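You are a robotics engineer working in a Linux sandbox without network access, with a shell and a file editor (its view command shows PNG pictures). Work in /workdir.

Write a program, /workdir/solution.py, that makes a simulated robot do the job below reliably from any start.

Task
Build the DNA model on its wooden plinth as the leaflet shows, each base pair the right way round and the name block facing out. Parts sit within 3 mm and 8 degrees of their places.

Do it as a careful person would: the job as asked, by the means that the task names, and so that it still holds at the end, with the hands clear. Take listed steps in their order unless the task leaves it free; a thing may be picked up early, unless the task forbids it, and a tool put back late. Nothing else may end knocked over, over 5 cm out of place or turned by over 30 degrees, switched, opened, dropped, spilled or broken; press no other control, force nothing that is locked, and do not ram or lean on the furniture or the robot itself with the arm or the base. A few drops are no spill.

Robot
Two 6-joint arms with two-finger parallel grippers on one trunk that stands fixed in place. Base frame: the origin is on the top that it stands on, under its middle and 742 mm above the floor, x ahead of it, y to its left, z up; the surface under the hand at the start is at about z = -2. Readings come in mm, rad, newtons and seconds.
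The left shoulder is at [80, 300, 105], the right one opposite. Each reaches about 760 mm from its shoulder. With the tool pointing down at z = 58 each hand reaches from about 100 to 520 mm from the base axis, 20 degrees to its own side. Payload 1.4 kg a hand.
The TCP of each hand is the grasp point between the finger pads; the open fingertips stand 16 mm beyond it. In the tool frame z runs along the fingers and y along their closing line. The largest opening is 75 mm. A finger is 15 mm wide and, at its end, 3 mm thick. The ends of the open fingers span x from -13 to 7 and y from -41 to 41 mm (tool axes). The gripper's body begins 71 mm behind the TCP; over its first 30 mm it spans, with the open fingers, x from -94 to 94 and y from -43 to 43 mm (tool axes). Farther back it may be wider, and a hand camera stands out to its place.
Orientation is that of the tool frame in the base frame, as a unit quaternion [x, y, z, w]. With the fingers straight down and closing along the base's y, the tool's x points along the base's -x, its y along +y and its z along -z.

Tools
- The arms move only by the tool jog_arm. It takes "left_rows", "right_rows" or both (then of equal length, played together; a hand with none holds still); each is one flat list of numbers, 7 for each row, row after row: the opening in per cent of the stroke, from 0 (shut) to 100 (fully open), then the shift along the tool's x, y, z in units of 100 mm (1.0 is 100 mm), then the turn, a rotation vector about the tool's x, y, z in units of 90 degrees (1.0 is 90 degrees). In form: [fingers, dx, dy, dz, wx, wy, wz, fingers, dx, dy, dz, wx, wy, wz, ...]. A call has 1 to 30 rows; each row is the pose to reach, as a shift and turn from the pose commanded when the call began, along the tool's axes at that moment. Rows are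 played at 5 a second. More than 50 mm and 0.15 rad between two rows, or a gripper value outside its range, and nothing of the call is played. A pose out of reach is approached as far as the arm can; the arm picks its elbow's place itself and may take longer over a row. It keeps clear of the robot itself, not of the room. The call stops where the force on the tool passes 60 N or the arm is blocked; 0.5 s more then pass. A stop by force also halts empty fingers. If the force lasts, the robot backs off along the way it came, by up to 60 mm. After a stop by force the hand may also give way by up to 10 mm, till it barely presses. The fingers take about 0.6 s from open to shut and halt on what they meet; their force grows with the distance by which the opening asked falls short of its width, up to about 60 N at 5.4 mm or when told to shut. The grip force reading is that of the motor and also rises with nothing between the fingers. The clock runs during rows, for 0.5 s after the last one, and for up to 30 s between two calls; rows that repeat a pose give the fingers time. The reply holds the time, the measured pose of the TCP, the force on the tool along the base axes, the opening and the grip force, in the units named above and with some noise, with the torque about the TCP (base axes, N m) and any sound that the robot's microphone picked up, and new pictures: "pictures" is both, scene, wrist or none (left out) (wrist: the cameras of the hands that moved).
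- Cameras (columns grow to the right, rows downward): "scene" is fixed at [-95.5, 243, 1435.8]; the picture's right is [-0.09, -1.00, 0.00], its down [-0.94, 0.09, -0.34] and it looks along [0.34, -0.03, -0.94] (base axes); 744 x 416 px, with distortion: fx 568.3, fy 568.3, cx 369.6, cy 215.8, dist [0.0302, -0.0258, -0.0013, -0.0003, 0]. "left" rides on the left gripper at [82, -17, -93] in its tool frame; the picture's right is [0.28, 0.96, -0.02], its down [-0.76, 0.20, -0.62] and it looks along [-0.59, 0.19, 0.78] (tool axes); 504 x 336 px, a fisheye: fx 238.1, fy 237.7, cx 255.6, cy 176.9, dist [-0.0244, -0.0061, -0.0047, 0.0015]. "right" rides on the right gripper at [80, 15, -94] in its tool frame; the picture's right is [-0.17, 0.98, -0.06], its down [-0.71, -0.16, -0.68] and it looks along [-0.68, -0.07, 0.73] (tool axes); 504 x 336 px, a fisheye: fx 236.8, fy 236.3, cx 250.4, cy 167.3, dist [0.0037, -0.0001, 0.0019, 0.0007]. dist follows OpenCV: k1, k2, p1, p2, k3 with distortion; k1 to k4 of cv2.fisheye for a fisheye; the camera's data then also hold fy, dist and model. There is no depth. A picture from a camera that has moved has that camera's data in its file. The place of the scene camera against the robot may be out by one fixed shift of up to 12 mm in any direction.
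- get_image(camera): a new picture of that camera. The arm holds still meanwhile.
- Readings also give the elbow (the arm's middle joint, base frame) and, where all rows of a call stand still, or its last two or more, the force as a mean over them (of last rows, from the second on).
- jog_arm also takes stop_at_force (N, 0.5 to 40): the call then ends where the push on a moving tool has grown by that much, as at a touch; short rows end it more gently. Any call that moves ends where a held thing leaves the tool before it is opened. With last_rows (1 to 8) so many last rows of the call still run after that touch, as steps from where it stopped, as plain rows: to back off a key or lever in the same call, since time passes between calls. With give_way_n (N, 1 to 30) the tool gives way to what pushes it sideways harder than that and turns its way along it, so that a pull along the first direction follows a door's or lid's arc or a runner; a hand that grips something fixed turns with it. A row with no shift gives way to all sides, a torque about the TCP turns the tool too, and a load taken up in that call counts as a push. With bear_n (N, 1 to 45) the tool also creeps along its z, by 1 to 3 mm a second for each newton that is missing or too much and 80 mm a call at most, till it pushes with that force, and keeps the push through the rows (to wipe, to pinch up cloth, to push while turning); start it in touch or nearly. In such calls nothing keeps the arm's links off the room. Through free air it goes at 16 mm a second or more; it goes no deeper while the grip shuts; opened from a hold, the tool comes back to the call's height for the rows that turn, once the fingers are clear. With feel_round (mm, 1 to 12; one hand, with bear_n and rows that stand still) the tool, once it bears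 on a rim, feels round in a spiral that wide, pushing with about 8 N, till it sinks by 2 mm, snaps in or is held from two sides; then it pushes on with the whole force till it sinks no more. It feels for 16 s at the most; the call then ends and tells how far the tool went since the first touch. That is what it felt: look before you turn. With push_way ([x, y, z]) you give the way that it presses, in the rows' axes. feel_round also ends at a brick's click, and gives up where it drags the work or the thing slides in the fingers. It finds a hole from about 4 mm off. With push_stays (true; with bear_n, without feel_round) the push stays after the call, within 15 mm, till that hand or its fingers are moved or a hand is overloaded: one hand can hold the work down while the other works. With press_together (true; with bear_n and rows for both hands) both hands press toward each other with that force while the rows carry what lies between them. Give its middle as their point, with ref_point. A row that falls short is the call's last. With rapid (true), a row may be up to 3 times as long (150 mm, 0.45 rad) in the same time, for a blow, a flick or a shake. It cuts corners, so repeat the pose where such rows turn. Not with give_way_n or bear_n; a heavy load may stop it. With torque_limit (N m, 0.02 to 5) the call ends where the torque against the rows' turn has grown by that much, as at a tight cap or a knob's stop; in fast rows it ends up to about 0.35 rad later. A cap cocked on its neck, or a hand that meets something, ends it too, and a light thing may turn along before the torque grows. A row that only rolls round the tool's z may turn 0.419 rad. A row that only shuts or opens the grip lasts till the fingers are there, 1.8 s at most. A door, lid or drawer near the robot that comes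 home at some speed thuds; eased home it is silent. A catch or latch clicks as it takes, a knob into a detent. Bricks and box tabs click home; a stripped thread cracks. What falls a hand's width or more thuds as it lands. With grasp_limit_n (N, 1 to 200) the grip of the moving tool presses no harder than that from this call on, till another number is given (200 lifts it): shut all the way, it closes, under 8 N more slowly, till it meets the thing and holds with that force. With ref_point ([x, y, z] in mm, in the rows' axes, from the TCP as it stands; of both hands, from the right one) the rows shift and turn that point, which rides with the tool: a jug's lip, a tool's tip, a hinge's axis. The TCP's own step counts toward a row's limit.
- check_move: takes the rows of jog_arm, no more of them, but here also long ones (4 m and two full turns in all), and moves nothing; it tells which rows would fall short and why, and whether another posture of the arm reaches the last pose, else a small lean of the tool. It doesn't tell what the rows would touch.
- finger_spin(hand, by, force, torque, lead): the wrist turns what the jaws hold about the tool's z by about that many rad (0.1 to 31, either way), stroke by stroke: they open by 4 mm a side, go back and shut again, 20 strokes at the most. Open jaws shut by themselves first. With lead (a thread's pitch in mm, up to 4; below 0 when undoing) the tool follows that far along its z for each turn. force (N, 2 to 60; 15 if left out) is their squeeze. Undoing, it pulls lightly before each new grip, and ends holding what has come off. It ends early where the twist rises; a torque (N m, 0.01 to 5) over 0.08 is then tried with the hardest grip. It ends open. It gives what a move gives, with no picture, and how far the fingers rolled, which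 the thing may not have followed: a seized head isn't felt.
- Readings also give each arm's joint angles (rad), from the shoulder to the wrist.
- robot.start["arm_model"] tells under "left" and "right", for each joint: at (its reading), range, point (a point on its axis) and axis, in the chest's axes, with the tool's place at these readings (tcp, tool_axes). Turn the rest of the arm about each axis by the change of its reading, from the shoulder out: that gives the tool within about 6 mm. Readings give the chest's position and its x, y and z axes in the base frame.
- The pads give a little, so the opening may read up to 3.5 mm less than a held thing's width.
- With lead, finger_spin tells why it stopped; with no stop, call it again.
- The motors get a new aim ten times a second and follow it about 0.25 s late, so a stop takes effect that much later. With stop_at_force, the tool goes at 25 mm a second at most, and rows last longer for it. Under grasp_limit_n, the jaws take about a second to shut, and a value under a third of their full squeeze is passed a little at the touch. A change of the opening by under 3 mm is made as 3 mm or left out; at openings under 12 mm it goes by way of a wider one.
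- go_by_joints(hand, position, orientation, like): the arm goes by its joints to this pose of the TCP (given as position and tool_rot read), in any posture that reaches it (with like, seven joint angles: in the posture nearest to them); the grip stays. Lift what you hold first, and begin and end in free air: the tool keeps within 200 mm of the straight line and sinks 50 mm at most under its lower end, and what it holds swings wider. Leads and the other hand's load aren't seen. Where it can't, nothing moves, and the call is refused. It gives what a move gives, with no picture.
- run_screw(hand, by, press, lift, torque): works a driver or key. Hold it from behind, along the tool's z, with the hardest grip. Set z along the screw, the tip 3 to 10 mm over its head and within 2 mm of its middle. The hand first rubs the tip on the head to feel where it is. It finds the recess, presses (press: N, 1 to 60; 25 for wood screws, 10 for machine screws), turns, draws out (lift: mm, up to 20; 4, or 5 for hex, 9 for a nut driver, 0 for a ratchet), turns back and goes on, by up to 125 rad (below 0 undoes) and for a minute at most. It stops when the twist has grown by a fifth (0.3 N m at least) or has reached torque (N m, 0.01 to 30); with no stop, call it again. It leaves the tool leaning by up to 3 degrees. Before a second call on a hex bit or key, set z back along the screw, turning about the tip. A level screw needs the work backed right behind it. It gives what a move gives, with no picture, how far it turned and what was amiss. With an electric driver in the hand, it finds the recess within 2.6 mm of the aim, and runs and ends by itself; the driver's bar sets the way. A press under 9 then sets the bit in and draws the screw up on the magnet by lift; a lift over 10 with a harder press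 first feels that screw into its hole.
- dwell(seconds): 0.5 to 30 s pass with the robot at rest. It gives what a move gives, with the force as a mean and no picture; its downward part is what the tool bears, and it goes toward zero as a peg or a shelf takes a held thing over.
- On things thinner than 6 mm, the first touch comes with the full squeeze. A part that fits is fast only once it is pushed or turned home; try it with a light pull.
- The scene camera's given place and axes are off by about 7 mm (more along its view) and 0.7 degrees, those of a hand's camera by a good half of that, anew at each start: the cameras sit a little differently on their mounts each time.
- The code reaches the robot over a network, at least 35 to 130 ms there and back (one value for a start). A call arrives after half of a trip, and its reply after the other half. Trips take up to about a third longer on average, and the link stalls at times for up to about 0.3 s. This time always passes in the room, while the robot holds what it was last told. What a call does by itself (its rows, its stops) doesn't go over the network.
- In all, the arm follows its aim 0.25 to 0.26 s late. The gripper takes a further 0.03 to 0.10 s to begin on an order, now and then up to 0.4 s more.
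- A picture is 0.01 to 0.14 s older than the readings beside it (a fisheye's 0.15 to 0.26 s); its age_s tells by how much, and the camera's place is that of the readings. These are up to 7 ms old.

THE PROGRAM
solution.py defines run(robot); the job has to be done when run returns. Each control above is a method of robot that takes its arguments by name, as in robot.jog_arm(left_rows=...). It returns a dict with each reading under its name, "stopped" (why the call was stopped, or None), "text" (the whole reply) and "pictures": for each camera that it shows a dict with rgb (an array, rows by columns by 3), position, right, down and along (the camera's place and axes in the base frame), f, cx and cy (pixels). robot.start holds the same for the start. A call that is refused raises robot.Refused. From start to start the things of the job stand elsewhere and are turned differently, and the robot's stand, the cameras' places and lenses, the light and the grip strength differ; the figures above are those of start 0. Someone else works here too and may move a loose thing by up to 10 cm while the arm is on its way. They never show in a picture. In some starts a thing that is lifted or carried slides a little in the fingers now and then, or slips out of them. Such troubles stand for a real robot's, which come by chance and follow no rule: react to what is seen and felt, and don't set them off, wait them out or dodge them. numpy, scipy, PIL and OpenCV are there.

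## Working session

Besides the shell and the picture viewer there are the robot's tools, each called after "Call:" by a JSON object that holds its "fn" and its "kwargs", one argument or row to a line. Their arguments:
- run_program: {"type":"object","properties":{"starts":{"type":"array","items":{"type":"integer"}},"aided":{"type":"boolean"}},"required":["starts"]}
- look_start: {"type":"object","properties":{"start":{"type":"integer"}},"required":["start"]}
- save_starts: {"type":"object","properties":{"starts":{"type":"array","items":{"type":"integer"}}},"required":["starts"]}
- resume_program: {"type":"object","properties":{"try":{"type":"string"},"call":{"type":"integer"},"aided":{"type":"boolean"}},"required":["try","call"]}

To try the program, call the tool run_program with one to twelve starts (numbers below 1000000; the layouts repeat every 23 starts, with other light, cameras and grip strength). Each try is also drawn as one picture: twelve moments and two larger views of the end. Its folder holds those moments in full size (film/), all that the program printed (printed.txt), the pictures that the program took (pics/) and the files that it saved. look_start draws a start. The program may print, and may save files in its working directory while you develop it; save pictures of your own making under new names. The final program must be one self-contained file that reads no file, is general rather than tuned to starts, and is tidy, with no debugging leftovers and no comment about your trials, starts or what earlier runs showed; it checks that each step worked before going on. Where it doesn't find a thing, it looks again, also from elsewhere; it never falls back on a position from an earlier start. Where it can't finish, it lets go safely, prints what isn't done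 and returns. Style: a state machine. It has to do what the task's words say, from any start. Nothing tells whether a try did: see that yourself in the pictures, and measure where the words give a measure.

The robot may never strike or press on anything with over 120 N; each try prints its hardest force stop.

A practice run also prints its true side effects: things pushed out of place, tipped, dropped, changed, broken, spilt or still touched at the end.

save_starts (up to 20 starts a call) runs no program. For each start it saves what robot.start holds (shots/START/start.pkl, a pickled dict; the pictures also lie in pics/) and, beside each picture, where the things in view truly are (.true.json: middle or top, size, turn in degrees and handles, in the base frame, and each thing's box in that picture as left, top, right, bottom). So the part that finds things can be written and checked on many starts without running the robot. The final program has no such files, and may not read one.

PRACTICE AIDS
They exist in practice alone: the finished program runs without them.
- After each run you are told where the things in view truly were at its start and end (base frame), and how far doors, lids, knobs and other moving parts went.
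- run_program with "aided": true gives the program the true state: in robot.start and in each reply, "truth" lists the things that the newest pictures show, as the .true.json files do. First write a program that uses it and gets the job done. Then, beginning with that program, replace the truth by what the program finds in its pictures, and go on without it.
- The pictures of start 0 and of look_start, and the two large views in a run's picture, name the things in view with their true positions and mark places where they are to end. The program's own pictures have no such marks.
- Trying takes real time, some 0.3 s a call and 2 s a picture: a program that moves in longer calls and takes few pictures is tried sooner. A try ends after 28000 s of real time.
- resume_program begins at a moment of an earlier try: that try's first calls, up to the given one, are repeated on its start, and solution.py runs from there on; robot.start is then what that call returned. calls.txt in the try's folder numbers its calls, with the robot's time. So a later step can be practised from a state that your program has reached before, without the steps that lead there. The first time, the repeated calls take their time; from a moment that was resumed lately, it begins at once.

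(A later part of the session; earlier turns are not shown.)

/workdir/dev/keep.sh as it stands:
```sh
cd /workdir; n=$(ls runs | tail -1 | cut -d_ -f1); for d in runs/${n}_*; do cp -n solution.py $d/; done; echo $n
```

Call:
{"fn": "run_program", "kwargs": {
  "starts": [5016,5058,300,301,302,303,304,305,306,307,308,309],
  "aided": true
}}

```text
start 5016: the program ran to its end; ended at 799 s after 365 calls; force stops 0; side effects: none; picture: runs/048_start5016/film.png
truly, at the start (base frame, mm): model plinth middle [298.0, -190.0, 19.0], turned -49.0 degrees; name block middle [578.0, -510.0, 3.0], turned 12.0 degrees; backbone rung middle [345.0, -34.0, 6.0], turned 23.0 degrees; green and red base pair middle [186.0, -452.0, -3.0], turned -25.0 degrees; backbone rung middle [329.0, 70.0, 6.0], turned -6.0 degrees; green and red base pair middle [331.0, -444.0, -3.0], turned 177.0 degrees; backbone rung middle [253.0, 162.0, 6.0], turned -1.0 degrees; yellow and blue base pair middle [451.0, -491.0, -3.0], turned 0.0 degrees; backbone rung middle [263.0, 328.0, 6.0], turned -67.0 degrees; yellow and blue base pair middle [487.0, -289.0, -3.0], turned -15.0 degrees; backbone rung middle [534.0, -210.0, 6.0], turned -94.0 degrees; yellow and blue base pair middle [331.0, -378.0, -3.0], turned -173.0 degrees; backbone rung middle [455.0, -46.0, 6.0], turned -92.0 degrees; green and red base pair middle [439.0, -413.0, -3.0], turned 10.0 degrees; backbone rung middle [587.0, 99.0, 6.0], turned -30.0 degrees; green and red base pair middle [483.0, -363.0, -3.0], turned -12.0 degrees
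truly, at the end (base frame, mm): model plinth middle [298.0, -190.0, 19.0], turned -49.0 degrees; name block middle [260.0, -224.0, 23.0], turned -49.0 degrees; backbone rung middle [298.0, -190.0, 50.0], turned -69.0 degrees; green and red base pair middle [298.0, -190.0, 142.0], turned -69.0 degrees; backbone rung middle [298.0, -190.0, 68.0], turned -33.0 degrees; green and red base pair middle [299.0, -190.0, 70.0], turned 147.0 degrees; backbone rung middle [298.0, -190.0, 140.0], turned -69.0 degrees; yellow and blue base pair middle [298.0, -190.0, 196.0], turned 37.0 degrees; backbone rung middle [298.0, -190.0, 194.0], turned -143.0 degrees; yellow and blue base pair middle [298.0, -190.0, 88.0], turned 3.0 degrees; backbone rung middle [298.0, -190.0, 104.0], turned -141.0 degrees; yellow and blue base pair middle [298.0, -190.0, 124.0], turned -105.0 degrees; backbone rung middle [298.0, -190.0, 86.0], turned -177.0 degrees; green and red base pair middle [298.0, -190.0, 160.0], turned 147.0 degrees; backbone rung middle [298.0, -190.0, 158.0], turned -33.0 degrees; green and red base pair middle [298.0, -190.0, 178.0], turned -178.0 degrees
23 moves 0 setbacks; The model is built.

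start 5058: the program ran to its end; ended at 759 s after 354 calls; force stops 0; side effects: none; picture: runs/048_start5058/film.png
truly, at the start (base frame, mm): model plinth middle [304.0, 191.0, 22.0], turned -96.0 degrees; name block middle [456.0, -157.0, 4.0], turned -23.0 degrees; backbone rung middle [189.0, 348.0, 8.0], turned -118.0 degrees; green and red base pair middle [146.0, 28.0, -2.0], turned -18.0 degrees; backbone rung middle [438.0, 718.0, 8.0], turned -166.0 degrees; green and red base pair middle [402.0, -57.0, -2.0], turned -164.0 degrees; backbone rung middle [354.0, 483.0, 8.0], turned 31.0 degrees; yellow and blue base pair middle [266.0, 55.0, -2.0], turned 5.0 degrees; backbone rung middle [152.0, 469.0, 8.0], turned -2.0 degrees; yellow and blue base pair middle [436.0, -92.0, -2.0], turned 13.0 degrees; backbone rung middle [414.0, 319.0, 8.0], turned -154.0 degrees; yellow and blue base pair middle [418.0, 7.0, -2.0], turned -8.0 degrees; backbone rung middle [464.0, 153.0, 8.0], turned 122.0 degrees; green and red base pair middle [408.0, 73.0, -2.0], turned -11.0 degrees; backbone rung middle [603.0, 443.0, 8.0], turned -69.0 degrees; green and red base pair middle [290.0, 0.0, -2.0], turned -177.0 degrees
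truly, at the end (base frame, mm): model plinth middle [304.0, 191.0, 22.0], turned -96.0 degrees; name block middle [248.0, 197.0, 27.0], turned -96.0 degrees; backbone rung middle [304.0, 191.0, 76.0], turned 100.0 degrees; green and red base pair middle [304.0, 191.0, 176.0], turned 102.0 degrees; backbone rung middle [305.0, 192.0, 194.0], turned 138.0 degrees; green and red base pair middle [305.0, 191.0, 156.0], turned -115.0 degrees; backbone rung middle [304.0, 191.0, 115.0], turned -8.0 degrees; yellow and blue base pair middle [304.0, 190.0, 97.0], turned -44.0 degrees; backbone rung middle [304.0, 191.0, 135.0], turned -152.0 degrees; yellow and blue base pair middle [304.0, 192.0, 216.0], turned -6.0 degrees; backbone rung middle [304.0, 191.0, 56.0], turned -116.0 degrees; yellow and blue base pair middle [305.0, 191.0, 137.0], turned -152.0 degrees; backbone rung middle [304.0, 191.0, 96.0], turned 136.0 degrees; green and red base pair middle [304.0, 191.0, 58.0], turned -116.0 degrees; backbone rung middle [305.0, 191.0, 175.0], turned -78.0 degrees; green and red base pair middle [304.0, 191.0, 77.0], turned 100.0 degrees
23 moves 0 setbacks; The model is built.

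start 300: the program ran to its end; ended at 813 s after 373 calls; force stops 0; side effects: none; picture: runs/048_start300/film.png
truly, at the start (base frame, mm): model plinth middle [246.0, 223.0, 28.0], turned -95.0 degrees; name block middle [363.0, -167.0, 10.0], turned 28.0 degrees; backbone rung middle [268.0, 335.0, 14.0], turned -18.0 degrees; green and red base pair middle [202.0, -33.0, 4.0], turned -11.0 degrees; backbone rung middle [226.0, 469.0, 14.0], turned 20.0 degrees; green and red base pair middle [239.0, -118.0, 4.0], turned -8.0 degrees; backbone rung middle [284.0, 550.0, 14.0], turned -17.0 degrees; yellow and blue base pair middle [194.0, 13.0, 4.0], turned -5.0 degrees; backbone rung middle [296.0, 704.0, 14.0], turned 178.0 degrees; yellow and blue base pair middle [359.0, 44.0, 4.0], turned 3.0 degrees; backbone rung middle [419.0, 191.0, 14.0], turned -100.0 degrees; yellow and blue base pair middle [181.0, 74.0, 4.0], turned 167.0 degrees; backbone rung middle [532.0, 606.0, 14.0], turned -155.0 degrees; green and red base pair middle [396.0, -82.0, 4.0], turned -4.0 degrees; backbone rung middle [467.0, 504.0, 14.0], turned 160.0 degrees; green and red base pair middle [406.0, 85.0, 4.0], turned -29.0 degrees
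truly, at the end (base frame, mm): model plinth middle [246.0, 223.0, 28.0], turned -95.0 degrees; name block middle [189.0, 228.0, 33.0], turned -95.0 degrees; backbone rung middle [246.0, 223.0, 63.0], turned -115.0 degrees; green and red base pair middle [246.0, 224.0, 164.0], turned -115.0 degrees; backbone rung middle [247.0, 224.0, 103.0], turned -43.0 degrees; green and red base pair middle [247.0, 225.0, 204.0], turned 137.0 degrees; backbone rung middle [247.0, 224.0, 123.0], turned -7.0 degrees; yellow and blue base pair middle [247.0, 224.0, 224.0], turned -7.0 degrees; backbone rung middle [246.0, 224.0, 163.0], turned 65.0 degrees; yellow and blue base pair middle [247.0, 224.0, 104.0], turned -43.0 degrees; backbone rung middle [247.0, 224.0, 83.0], turned -79.0 degrees; yellow and blue base pair middle [247.0, 224.0, 144.0], turned -151.0 degrees; backbone rung middle [247.0, 225.0, 203.0], turned 137.0 degrees; green and red base pair middle [247.0, 225.0, 184.0], turned 101.0 degrees; backbone rung middle [247.0, 224.0, 143.0], turned 29.0 degrees; green and red base pair middle [246.0, 223.0, 64.0], turned -115.0 degrees
25 moves 1 setbacks; The model is built.

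start 301: the program ran to its end; ended at 776 s after 354 calls; force stops 0; side effects: none; picture: runs/048_start301/film.png
truly, at the start (base frame, mm): model plinth middle [298.0, -190.0, 19.0], turned -49.0 degrees; name block middle [578.0, -510.0, 3.0], turned 12.0 degrees; backbone rung middle [345.0, -34.0, 6.0], turned 23.0 degrees; green and red base pair middle [186.0, -452.0, -3.0], turned -25.0 degrees; backbone rung middle [329.0, 70.0, 6.0], turned -6.0 degrees; green and red base pair middle [331.0, -444.0, -3.0], turned 177.0 degrees; backbone rung middle [253.0, 162.0, 6.0], turned -1.0 degrees; yellow and blue base pair middle [451.0, -491.0, -3.0], turned 0.0 degrees; backbone rung middle [263.0, 328.0, 6.0], turned -67.0 degrees; yellow and blue base pair middle [487.0, -289.0, -3.0], turned -15.0 degrees; backbone rung middle [534.0, -210.0, 6.0], turned -94.0 degrees; yellow and blue base pair middle [331.0, -378.0, -3.0], turned -173.0 degrees; backbone rung middle [455.0, -46.0, 6.0], turned -92.0 degrees; green and red base pair middle [439.0, -413.0, -3.0], turned 10.0 degrees; backbone rung middle [587.0, 99.0, 6.0], turned -30.0 degrees; green and red base pair middle [483.0, -363.0, -3.0], turned -12.0 degrees
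truly, at the end (base frame, mm): model plinth middle [298.0, -190.0, 19.0], turned -49.0 degrees; name block middle [259.0, -223.0, 23.0], turned -49.0 degrees; backbone rung middle [298.0, -190.0, 50.0], turned -69.0 degrees; green and red base pair middle [299.0, -190.0, 142.0], turned -69.0 degrees; backbone rung middle [299.0, -190.0, 68.0], turned -33.0 degrees; green and red base pair middle [299.0, -190.0, 70.0], turned 147.0 degrees; backbone rung middle [299.0, -190.0, 140.0], turned -69.0 degrees; yellow and blue base pair middle [299.0, -189.0, 196.0], turned 39.0 degrees; backbone rung middle [299.0, -190.0, 176.0], turned -177.0 degrees; yellow and blue base pair middle [299.0, -190.0, 88.0], turned 3.0 degrees; backbone rung middle [298.0, -190.0, 104.0], turned -141.0 degrees; yellow and blue base pair middle [299.0, -190.0, 124.0], turned -105.0 degrees; backbone rung middle [298.0, -190.0, 86.0], turned -177.0 degrees; green and red base pair middle [299.0, -190.0, 160.0], turned 146.0 degrees; backbone rung middle [299.0, -190.0, 158.0], turned -33.0 degrees; green and red base pair middle [299.0, -190.0, 178.0], turned -177.0 degrees
23 moves 2 setbacks; The model is built.

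start 302: the program ran to its end; ended at 883 s after 401 calls; force stops 0; side effects: none; picture: runs/048_start302/film.png
truly, at the start (base frame, mm): model plinth middle [358.0, -193.0, 17.0], turned -90.0 degrees; name block middle [619.0, -547.0, 1.0], turned 108.0 degrees; backbone rung middle [156.0, -76.0, 4.0], turned 74.0 degrees; green and red base pair middle [238.0, -350.0, -4.0], turned -165.0 degrees; backbone rung middle [424.0, 299.0, 4.0], turned -150.0 degrees; green and red base pair middle [449.0, -500.0, -4.0], turned -166.0 degrees; backbone rung middle [217.0, 68.0, 4.0], turned 180.0 degrees; yellow and blue base pair middle [295.0, -580.0, -4.0], turned -153.0 degrees; backbone rung middle [158.0, 192.0, 4.0], turned 62.0 degrees; yellow and blue base pair middle [460.0, -342.0, -4.0], turned 34.0 degrees; backbone rung middle [485.0, -216.0, 4.0], turned -70.0 degrees; yellow and blue base pair middle [472.0, -427.0, -4.0], turned -159.0 degrees; backbone rung middle [435.0, -44.0, 4.0], turned 67.0 degrees; green and red base pair middle [253.0, -401.0, -4.0], turned -3.0 degrees; backbone rung middle [563.0, 111.0, 4.0], turned 7.0 degrees; green and red base pair middle [373.0, -381.0, -4.0], turned -7.0 degrees
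truly, at the end (base frame, mm): model plinth middle [358.0, -193.0, 17.0], turned -90.0 degrees; name block middle [307.0, -193.0, 21.0], turned -90.0 degrees; backbone rung middle [359.0, -192.0, 84.0], turned -38.0 degrees; green and red base pair middle [359.0, -192.0, 49.0], turned -110.0 degrees; backbone rung middle [360.0, -193.0, 192.0], turned -2.0 degrees; green and red base pair middle [360.0, -194.0, 175.0], turned 142.0 degrees; backbone rung middle [359.0, -193.0, 102.0], turned 178.0 degrees; yellow and blue base pair middle [359.0, -194.0, 193.0], turned -2.0 degrees; backbone rung middle [359.0, -193.0, 138.0], turned -110.0 degrees; yellow and blue base pair middle [359.0, -192.0, 85.0], turned -38.0 degrees; backbone rung middle [358.0, -192.0, 48.0], turned -110.0 degrees; yellow and blue base pair middle [359.0, -193.0, 121.0], turned -146.0 degrees; backbone rung middle [359.0, -192.0, 66.0], turned 106.0 degrees; green and red base pair middle [359.0, -193.0, 157.0], turned 106.0 degrees; backbone rung middle [359.0, -193.0, 156.0], turned -74.0 degrees; green and red base pair middle [358.0, -192.0, 67.0], turned 106.0 degrees
25 moves 2 setbacks; The model is built.

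start 303: the program ran to its end; ended at 790 s after 369 calls; force stops 0; side effects: none; picture: runs/048_start303/film.png
truly, at the start (base frame, mm): model plinth middle [335.0, -136.0, 17.0], turned 91.0 degrees; name block middle [468.0, -459.0, 1.0], turned 0.0 degrees; backbone rung middle [247.0, 38.0, 4.0], turned 24.0 degrees; green and red base pair middle [459.0, -209.0, -4.0], turned -23.0 degrees; backbone rung middle [486.0, -117.0, 4.0], turned 101.0 degrees; green and red base pair middle [434.0, -333.0, -4.0], turned -160.0 degrees; backbone rung middle [325.0, 207.0, 4.0], turned 19.0 degrees; yellow and blue base pair middle [318.0, -460.0, -4.0], turned -180.0 degrees; backbone rung middle [258.0, 312.0, 4.0], turned -100.0 degrees; yellow and blue base pair middle [272.0, -294.0, -4.0], turned 5.0 degrees; backbone rung middle [139.0, 90.0, 4.0], turned 175.0 degrees; yellow and blue base pair middle [394.0, -293.0, -4.0], turned 12.0 degrees; backbone rung middle [551.0, 102.0, 4.0], turned -175.0 degrees; green and red base pair middle [226.0, -251.0, -4.0], turned -180.0 degrees; backbone rung middle [520.0, 191.0, 4.0], turned -177.0 degrees; green and red base pair middle [320.0, -400.0, -4.0], turned 173.0 degrees
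truly, at the end (base frame, mm): model plinth middle [335.0, -136.0, 17.0], turned 91.0 degrees; name block middle [385.0, -135.0, 21.0], turned 91.0 degrees; backbone rung middle [335.0, -137.0, 48.0], turned 71.0 degrees; green and red base pair middle [336.0, -136.0, 49.0], turned 71.0 degrees; backbone rung middle [335.0, -136.0, 65.0], turned 107.0 degrees; green and red base pair middle [336.0, -137.0, 155.0], turned -73.0 degrees; backbone rung middle [336.0, -137.0, 118.0], turned 35.0 degrees; yellow and blue base pair middle [335.0, -137.0, 102.0], turned 179.0 degrees; backbone rung middle [336.0, -137.0, 171.0], turned 143.0 degrees; yellow and blue base pair middle [336.0, -137.0, 120.0], turned 35.0 degrees; backbone rung middle [335.0, -137.0, 83.0], turned 143.0 degrees; yellow and blue base pair middle [336.0, -137.0, 84.0], turned 143.0 degrees; backbone rung middle [336.0, -137.0, 136.0], turned 71.0 degrees; green and red base pair middle [335.0, -137.0, 67.0], turned -73.0 degrees; backbone rung middle [336.0, -137.0, 154.0], turned 107.0 degrees; green and red base pair middle [336.0, -137.0, 173.0], turned -37.0 degrees
26 moves 3 setbacks; The model is built.

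start 304: the program ran to its end; ended at 784 s after 358 calls; force stops 0; side effects: none; picture: runs/048_start304/film.png
truly, at the start (base frame, mm): model plinth middle [222.0, -231.0, 19.0], turned -94.0 degrees; name block middle [320.0, -634.0, 3.0], turned -146.0 degrees; backbone rung middle [333.0, -90.0, 6.0], turned 179.0 degrees; green and red base pair middle [218.0, -478.0, -2.0], turned 4.0 degrees; backbone rung middle [133.0, 183.0, 6.0], turned 61.0 degrees; green and red base pair middle [399.0, -439.0, -2.0], turned 175.0 degrees; backbone rung middle [224.0, 80.0, 6.0], turned 0.0 degrees; yellow and blue base pair middle [204.0, -339.0, -2.0], turned -21.0 degrees; backbone rung middle [54.0, -166.0, 6.0], turned -5.0 degrees; yellow and blue base pair middle [374.0, -494.0, -2.0], turned -45.0 degrees; backbone rung middle [424.0, -230.0, 6.0], turned 154.0 degrees; yellow and blue base pair middle [325.0, -344.0, -2.0], turned 159.0 degrees; backbone rung middle [507.0, -46.0, 6.0], turned -24.0 degrees; green and red base pair middle [433.0, -326.0, -2.0], turned 4.0 degrees; backbone rung middle [497.0, 115.0, 6.0], turned -23.0 degrees; green and red base pair middle [342.0, -396.0, -2.0], turned -7.0 degrees
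truly, at the end (base frame, mm): model plinth middle [222.0, -231.0, 19.0], turned -94.0 degrees; name block middle [172.0, -227.0, 23.0], turned -94.0 degrees; backbone rung middle [222.0, -231.0, 50.0], turned -114.0 degrees; green and red base pair middle [224.0, -231.0, 174.0], turned 139.0 degrees; backbone rung middle [223.0, -231.0, 155.0], turned -77.0 degrees; green and red base pair middle [222.0, -231.0, 51.0], turned -114.0 degrees; backbone rung middle [223.0, -231.0, 85.0], turned -42.0 degrees; yellow and blue base pair middle [223.0, -231.0, 86.0], turned -42.0 degrees; backbone rung middle [223.0, -231.0, 120.0], turned 31.0 degrees; yellow and blue base pair middle [223.0, -231.0, 104.0], turned -6.0 degrees; backbone rung middle [222.0, -231.0, 67.0], turned 102.0 degrees; yellow and blue base pair middle [223.0, -231.0, 121.0], turned -149.0 degrees; backbone rung middle [223.0, -231.0, 138.0], turned -113.0 degrees; green and red base pair middle [223.0, -231.0, 157.0], turned 103.0 degrees; backbone rung middle [224.0, -231.0, 173.0], turned -41.0 degrees; green and red base pair middle [223.0, -231.0, 69.0], turned 102.0 degrees
25 moves 1 setbacks; The model is built.

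start 305: the program ran to its end; ended at 814 s after 377 calls; force stops 0; side effects: none; picture: runs/048_start305/film.png
truly, at the start (base frame, mm): model plinth middle [294.0, 204.0, 24.0], turned -96.0 degrees; name block middle [433.0, -141.0, 7.0], turned -2.0 degrees; backbone rung middle [260.0, 353.0, 10.0], turned -4.0 degrees; green and red base pair middle [383.0, -96.0, 1.0], turned 175.0 degrees; backbone rung middle [410.0, 398.0, 10.0], turned -74.0 degrees; green and red base pair middle [479.0, 79.0, 1.0], turned 5.0 degrees; backbone rung middle [217.0, 424.0, 10.0], turned -1.0 degrees; yellow and blue base pair middle [422.0, -38.0, 1.0], turned 1.0 degrees; backbone rung middle [357.0, 521.0, 10.0], turned -160.0 degrees; yellow and blue base pair middle [214.0, -97.0, 1.0], turned -2.0 degrees; backbone rung middle [424.0, 206.0, 10.0], turned -72.0 degrees; yellow and blue base pair middle [199.0, -45.0, 1.0], turned -2.0 degrees; backbone rung middle [532.0, 369.0, 10.0], turned 176.0 degrees; green and red base pair middle [281.0, 73.0, 1.0], turned -4.0 degrees; backbone rung middle [249.0, 668.0, 10.0], turned -48.0 degrees; green and red base pair middle [408.0, 29.0, 1.0], turned 9.0 degrees
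truly, at the end (base frame, mm): model plinth middle [294.0, 204.0, 24.0], turned -96.0 degrees; name block middle [240.0, 210.0, 28.0], turned -95.0 degrees; backbone rung middle [293.0, 204.0, 113.0], turned -8.0 degrees; green and red base pair middle [293.0, 204.0, 172.0], turned 101.0 degrees; backbone rung middle [293.0, 205.0, 76.0], turned -80.0 degrees; green and red base pair middle [293.0, 205.0, 191.0], turned 137.0 degrees; backbone rung middle [293.0, 204.0, 94.0], turned -44.0 degrees; yellow and blue base pair middle [293.0, 205.0, 134.0], turned -152.0 degrees; backbone rung middle [293.0, 205.0, 132.0], turned -152.0 degrees; yellow and blue base pair middle [293.0, 204.0, 115.0], turned -8.0 degrees; backbone rung middle [293.0, 205.0, 57.0], turned -116.0 degrees; yellow and blue base pair middle [293.0, 204.0, 96.0], turned -43.0 degrees; backbone rung middle [293.0, 204.0, 170.0], turned 101.0 degrees; green and red base pair middle [293.0, 205.0, 58.0], turned -116.0 degrees; backbone rung middle [293.0, 204.0, 151.0], turned -116.0 degrees; green and red base pair middle [293.0, 204.0, 153.0], turned -115.0 degrees
25 moves 1 setbacks; The model is built.

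start 306: the program ran to its end; ended at 732 s after 343 calls; force stops 0; side effects: none; picture: runs/048_start306/film.png
truly, at the start (base frame, mm): model plinth middle [311.0, -210.0, 19.0], turned -98.0 degrees; name block middle [444.0, -595.0, 2.0], turned 12.0 degrees; backbone rung middle [265.0, -65.0, 5.0], turned 17.0 degrees; green and red base pair middle [232.0, -492.0, -4.0], turned 8.0 degrees; backbone rung middle [393.0, 21.0, 5.0], turned 94.0 degrees; green and red base pair middle [410.0, -429.0, -4.0], turned 168.0 degrees; backbone rung middle [252.0, 102.0, 5.0], turned 5.0 degrees; yellow and blue base pair middle [256.0, -439.0, -4.0], turned -9.0 degrees; backbone rung middle [161.0, 216.0, 5.0], turned 177.0 degrees; yellow and blue base pair middle [423.0, -340.0, -4.0], turned -19.0 degrees; backbone rung middle [455.0, -235.0, 5.0], turned 118.0 degrees; yellow and blue base pair middle [213.0, -388.0, -4.0], turned 172.0 degrees; backbone rung middle [546.0, 12.0, 5.0], turned -118.0 degrees; green and red base pair middle [414.0, -535.0, -4.0], turned -30.0 degrees; backbone rung middle [347.0, 291.0, 5.0], turned -179.0 degrees; green and red base pair middle [411.0, -381.0, -4.0], turned -17.0 degrees
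truly, at the end (base frame, mm): model plinth middle [311.0, -210.0, 19.0], turned -98.0 degrees; name block middle [257.0, -203.0, 23.0], turned -98.0 degrees; backbone rung middle [311.0, -211.0, 52.0], turned 62.0 degrees; green and red base pair middle [312.0, -210.0, 167.0], turned 98.0 degrees; backbone rung middle [312.0, -210.0, 90.0], turned 134.0 degrees; green and red base pair middle [312.0, -210.0, 148.0], turned -118.0 degrees; backbone rung middle [312.0, -210.0, 109.0], turned -10.0 degrees; yellow and blue base pair middle [312.0, -210.0, 110.0], turned -10.0 degrees; backbone rung middle [312.0, -210.0, 147.0], turned 62.0 degrees; yellow and blue base pair middle [312.0, -210.0, 91.0], turned -46.0 degrees; backbone rung middle [312.0, -211.0, 71.0], turned 98.0 degrees; yellow and blue base pair middle [312.0, -210.0, 129.0], turned -154.0 degrees; backbone rung middle [313.0, -210.0, 185.0], turned 134.0 degrees; green and red base pair middle [313.0, -211.0, 186.0], turned 134.0 degrees; backbone rung middle [313.0, -211.0, 204.0], turned 170.0 degrees; green and red base pair middle [312.0, -211.0, 72.0], turned 98.0 degrees
23 moves 0 setbacks; The model is built.

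start 307: the program ran to its end; ended at 818 s after 364 calls; force stops 0; side effects: none; picture: runs/048_start307/film.png
truly, at the start (base frame, mm): model plinth middle [306.0, 185.0, 19.0], turned 153.0 degrees; name block middle [281.0, -181.0, 3.0], turned -24.0 degrees; backbone rung middle [305.0, 586.0, 6.0], turned 7.0 degrees; green and red base pair middle [300.0, 35.0, -2.0], turned 157.0 degrees; backbone rung middle [237.0, 328.0, 6.0], turned -21.0 degrees; green and red base pair middle [112.0, -62.0, -2.0], turned 160.0 degrees; backbone rung middle [287.0, 445.0, 6.0], turned -7.0 degrees; yellow and blue base pair middle [220.0, 109.0, -2.0], turned -19.0 degrees; backbone rung middle [329.0, 695.0, 6.0], turned 62.0 degrees; yellow and blue base pair middle [448.0, -98.0, -2.0], turned -10.0 degrees; backbone rung middle [452.0, 349.0, 6.0], turned -27.0 degrees; yellow and blue base pair middle [222.0, -67.0, -2.0], turned 6.0 degrees; backbone rung middle [468.0, 407.0, 6.0], turned 166.0 degrees; green and red base pair middle [424.0, 108.0, -2.0], turned -6.0 degrees; backbone rung middle [608.0, 418.0, 6.0], turned 0.0 degrees; green and red base pair middle [406.0, 29.0, -2.0], turned -8.0 degrees
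truly, at the end (base frame, mm): model plinth middle [306.0, 185.0, 19.0], turned 153.0 degrees; name block middle [330.0, 230.0, 24.0], turned 153.0 degrees; backbone rung middle [306.0, 185.0, 122.0], turned -83.0 degrees; green and red base pair middle [306.0, 185.0, 52.0], turned 132.0 degrees; backbone rung middle [306.0, 185.0, 50.0], turned -48.0 degrees; green and red base pair middle [306.0, 186.0, 178.0], turned 23.0 degrees; backbone rung middle [306.0, 185.0, 86.0], turned -156.0 degrees; yellow and blue base pair middle [307.0, 186.0, 196.0], turned -121.0 degrees; backbone rung middle [306.0, 185.0, 140.0], turned -48.0 degrees; yellow and blue base pair middle [306.0, 185.0, 124.0], turned 97.0 degrees; backbone rung middle [306.0, 185.0, 68.0], turned -12.0 degrees; yellow and blue base pair middle [307.0, 185.0, 88.0], turned -156.0 degrees; backbone rung middle [306.0, 185.0, 104.0], turned 60.0 degrees; green and red base pair middle [306.0, 185.0, 160.0], turned -12.0 degrees; backbone rung middle [306.0, 185.0, 158.0], turned -12.0 degrees; green and red base pair middle [306.0, 185.0, 70.0], turned -11.0 degrees
24 moves 0 setbacks; The model is built.

start 308: the program ran to its end; ended at 835 s after 384 calls; force stops 0; side effects: none; picture: runs/048_start308/film.png
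truly, at the start (base frame, mm): model plinth middle [340.0, 187.0, 21.0], turned -105.0 degrees; name block middle [375.0, -141.0, 3.0], turned -15.0 degrees; backbone rung middle [190.0, 325.0, 6.0], turned 84.0 degrees; green and red base pair middle [228.0, -78.0, -3.0], turned 2.0 degrees; backbone rung middle [335.0, 420.0, 6.0], turned -47.0 degrees; green and red base pair middle [161.0, 37.0, -3.0], turned -30.0 degrees; backbone rung middle [273.0, 541.0, 6.0], turned -11.0 degrees; yellow and blue base pair middle [243.0, -31.0, -3.0], turned 167.0 degrees; backbone rung middle [414.0, 684.0, 6.0], turned 144.0 degrees; yellow and blue base pair middle [410.0, -42.0, -3.0], turned 179.0 degrees; backbone rung middle [489.0, 308.0, 6.0], turned -27.0 degrees; yellow and blue base pair middle [318.0, 79.0, -3.0], turned 174.0 degrees; backbone rung middle [523.0, 418.0, 6.0], turned -2.0 degrees; green and red base pair middle [375.0, -94.0, -3.0], turned -4.0 degrees; backbone rung middle [465.0, 503.0, 6.0], turned -6.0 degrees; green and red base pair middle [383.0, 11.0, -3.0], turned -2.0 degrees
truly, at the end (base frame, mm): model plinth middle [340.0, 187.0, 21.0], turned -105.0 degrees; name block middle [285.0, 202.0, 26.0], turned -105.0 degrees; backbone rung middle [340.0, 187.0, 95.0], turned -54.0 degrees; green and red base pair middle [341.0, 187.0, 177.0], turned 90.0 degrees; backbone rung middle [340.0, 187.0, 56.0], turned -125.0 degrees; green and red base pair middle [340.0, 188.0, 157.0], turned -126.0 degrees; backbone rung middle [340.0, 187.0, 115.0], turned -18.0 degrees; yellow and blue base pair middle [340.0, 187.0, 117.0], turned -18.0 degrees; backbone rung middle [341.0, 187.0, 195.0], turned 126.0 degrees; yellow and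 blue base pair middle [340.0, 187.0, 137.0], turned -162.0 degrees; backbone rung middle [340.0, 187.0, 75.0], turned -89.0 degrees; yellow and blue base pair middle [341.0, 187.0, 217.0], turned -18.0 degrees; backbone rung middle [340.0, 187.0, 155.0], turned 54.0 degrees; green and red base pair middle [340.0, 187.0, 197.0], turned 127.0 degrees; backbone rung middle [340.0, 187.0, 135.0], turned 18.0 degrees; green and red base pair middle [340.0, 187.0, 77.0], turned 91.0 degrees
25 moves 0 setbacks; The model is built.

start 309: the program ran to its end; ended at 780 s after 355 calls; force stops 0; side effects: none; picture: runs/048_start309/film.png
truly, at the start (base frame, mm): model plinth middle [372.0, -162.0, 20.0], turned -73.0 degrees; name block middle [535.0, -498.0, 3.0], turned -57.0 degrees; backbone rung middle [168.0, -82.0, 6.0], turned -174.0 degrees; green and red base pair middle [217.0, -393.0, -2.0], turned 13.0 degrees; backbone rung middle [343.0, 10.0, 6.0], turned 2.0 degrees; green and red base pair middle [448.0, -266.0, -2.0], turned -175.0 degrees; backbone rung middle [406.0, 317.0, 6.0], turned 15.0 degrees; yellow and blue base pair middle [214.0, -284.0, -2.0], turned 26.0 degrees; backbone rung middle [143.0, 118.0, 6.0], turned 96.0 degrees; yellow and blue base pair middle [487.0, -396.0, -2.0], turned 15.0 degrees; backbone rung middle [518.0, -134.0, 6.0], turned -107.0 degrees; yellow and blue base pair middle [320.0, -331.0, -2.0], turned -153.0 degrees; backbone rung middle [341.0, 146.0, 6.0], turned -160.0 degrees; green and red base pair middle [425.0, -326.0, -2.0], turned -180.0 degrees; backbone rung middle [556.0, 31.0, 6.0], turned 9.0 degrees; green and red base pair middle [245.0, -457.0, -2.0], turned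 -159.0 degrees
truly, at the end (base frame, mm): model plinth middle [372.0, -162.0, 20.0], turned -73.0 degrees; name block middle [321.0, -178.0, 24.0], turned -73.0 degrees; backbone rung middle [371.0, -161.0, 71.0], turned 123.0 degrees; green and red base pair middle [372.0, -162.0, 165.0], turned 123.0 degrees; backbone rung middle [372.0, -162.0, 52.0], turned -93.0 degrees; green and red base pair middle [372.0, -162.0, 54.0], turned -92.0 degrees; backbone rung middle [372.0, -162.0, 201.0], turned 15.0 degrees; yellow and blue base pair middle [372.0, -162.0, 203.0], turned 15.0 degrees; backbone rung middle [372.0, -161.0, 89.0], turned -21.0 degrees; yellow and blue base pair middle [372.0, -161.0, 109.0], turned 16.0 degrees; backbone rung middle [372.0, -161.0, 108.0], turned -164.0 degrees; yellow and blue base pair middle [372.0, -162.0, 128.0], turned -128.0 degrees; backbone rung middle [372.0, -162.0, 127.0], turned -128.0 degrees; green and red base pair middle [372.0, -161.0, 72.0], turned 123.0 degrees; backbone rung middle [372.0, -162.0, 164.0], turned -57.0 degrees; green and red base pair middle [372.0, -162.0, 184.0], turned 159.0 degrees
23 moves 0 setbacks; The model is built.
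```

```bash
cd /workdir && sh dev/keep.sh; grep -H Setback runs/048*/trace.txt | cut -c10-120; grep -h " opened " runs/048*/trace.txt | awk '{n++; a=$(NF-1); if(a<0)a=-a; if(a>m)m=a; if($NF=="False")f++} END{print n,"opened; max aside",m,"unseen",f+0}'; grep -H " opened .*False" runs/048*/trace.txt | cut -c10-100; grep -c "second look" runs/048*/trace.txt | grep -v ":0"; python dev/judge.py $(cd runs; ls -d 048*) 2>&1 | cut -c1-150
```

```text
048
start300/trace.txt:Setback: the arm was stopped: stopped in row 5 (left hand): the held thing left the tool; th
start301/trace.txt:Setback: the A-T pair is not where it was
start301/trace.txt:Setback: the rung is not where it was
start302/trace.txt:Setback: the name block does not come to hang over its seat
start302/trace.txt:Setback: the arm was stopped: stopped in row 9 (right hand): the held thing left the tool; t
start303/trace.txt:Setback: the A-T pair is not where it was
start303/trace.txt:Setback: the G-C pair is not where it was
start303/trace.txt:Setback: the G-C pair is not where it was
start304/trace.txt:Setback: the G-C pair is not where it was
start305/trace.txt:Setback: the rung is not where it was
252 opened; max aside 6.50 unseen 0
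runs/048_start304/trace.txt:1
048_start300 blk(0,0,0) r1(0,0,0) p1(0,0,0) r2(-1,1,0) r3(-1,1,0) p3(-1,1,0) r4(-1,1,0) r5(-1,1,0) p5(-1,1,0) r6(-1,0,0) p6(-1,0,0) p7(-2,1,0) r8(-2,1
048_start301 blk(-1,0,0) r1(0,0,0) r2(1,1,0) p2(1,1,0) r3(0,0,0) p3(1,1,0) r4(0,0,0) p5(1,1,0) r6(1,1,0) p6(1,1,0) r7(1,1,0) p7(1,1,-1) r8(1,1,0) p8(1
048_start302 blk(0,0,0) r1(-1,0,0) p1(-1,1,0) r2(-1,1,0) p2(-1,0,0) r3(-1,1,0) p3(-1,1,0) r4(0,1,0) p5(0,1,0) r6(0,1,0) r7(0,1,0) p7(0,1,0) p8(1,2,0) 
048_start303 blk(0,0,0) r1(-1,0,0) p1(0,-1,0) r2(0,0,0) p2(-1,0,0) r3(-1,0,0) p3(-1,-1,0) p4(-1,0,0) r5(-1,-1,0) p5(-1,-1,0) r6(-1,-1,0) r7(-1,-1,0) p
048_start304 blk(-1,0,0) r1(0,0,0) p1(0,0,0) r2(0,0,0) p2(0,1,0) r3(0,1,0) p3(0,1,0) p4(0,1,0) r5(0,1,1) p5(0,1,1) r6(0,1,1) r7(0,1,1) p7(0,1,1) r8(0,
048_start305 blk(0,0,1) r1(-1,-1,0) p1(-1,-1,0) r2(-1,-1,0) r3(0,-1,0) p3(0,-1,1) r4(0,-1,0) p4(0,-1,0) r5(-1,-1,0) p5(-1,-1,0) r6(0,-1,0) p6(0,-1,1) 
048_start306 blk(1,0,0) r1(1,0,0) r2(1,1,0) p2(1,1,0) r3(0,1,0) p3(0,1,0) r4(0,1,0) p4(0,1,0) p5(0,1,0) r6(0,1,0) p6(0,1,0) p7(0,1,0) r8(0,2,0) p8(1,2
048_start307 blk(-1,0,0) r1(0,0,-1) p1(0,0,-1) r2(0,0,-1) p2(0,0,0) r3(0,0,-1) p3(-1,0,-1) r4(0,0,-1) r5(0,0,0) p5(0,0,0) r6(0,0,-1) r7(0,0,-1) p7(0,0
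048_start308 blk(0,0,0) r1(0,0,0) r2(0,0,0) p2(0,0,0) r3(0,0,-1) r4(0,0,-1) p4(0,0,-1) r5(0,0,-1) p5(0,0,-1) r6(0,0,-1) p6(-1,0,-1) p7(0,1,-1) r8(0,1,
048_start309 blk(0,0,0) r1(0,0,0) p1(0,0,1) r2(-1,-1,0) p2(-1,0,0) r3(-1,0,0) r4(-1,0,1) p4(-1,0,1) r5(0,0,1) p5(0,0,1) r7(0,0,0) p7(0,0,0) p8(0,0,0) 
048_start5016 blk(1,1,0) r1(0,0,0) r2(0,0,0) p2(1,1,0) r3(0,0,0) p3(0,0,0) r4(0,0,0) p5(0,0,0) r6(0,0,0) p6(0,0,0) r7(0,0,0) p7(0,0,0) p8(0,0,-1) r9(0
048_start5058 blk(0,0,0) r1(0,0,0) p1(0,0,0) r2(0,0,0) p2(0,0,0) r3(0,0,0) p3(1,0,0) r4(0,0,0) r5(0,0,0) p5(0,1,0) p6(0,1,1) r7(0,1,2) p7(0,0,2) r8(-1
```

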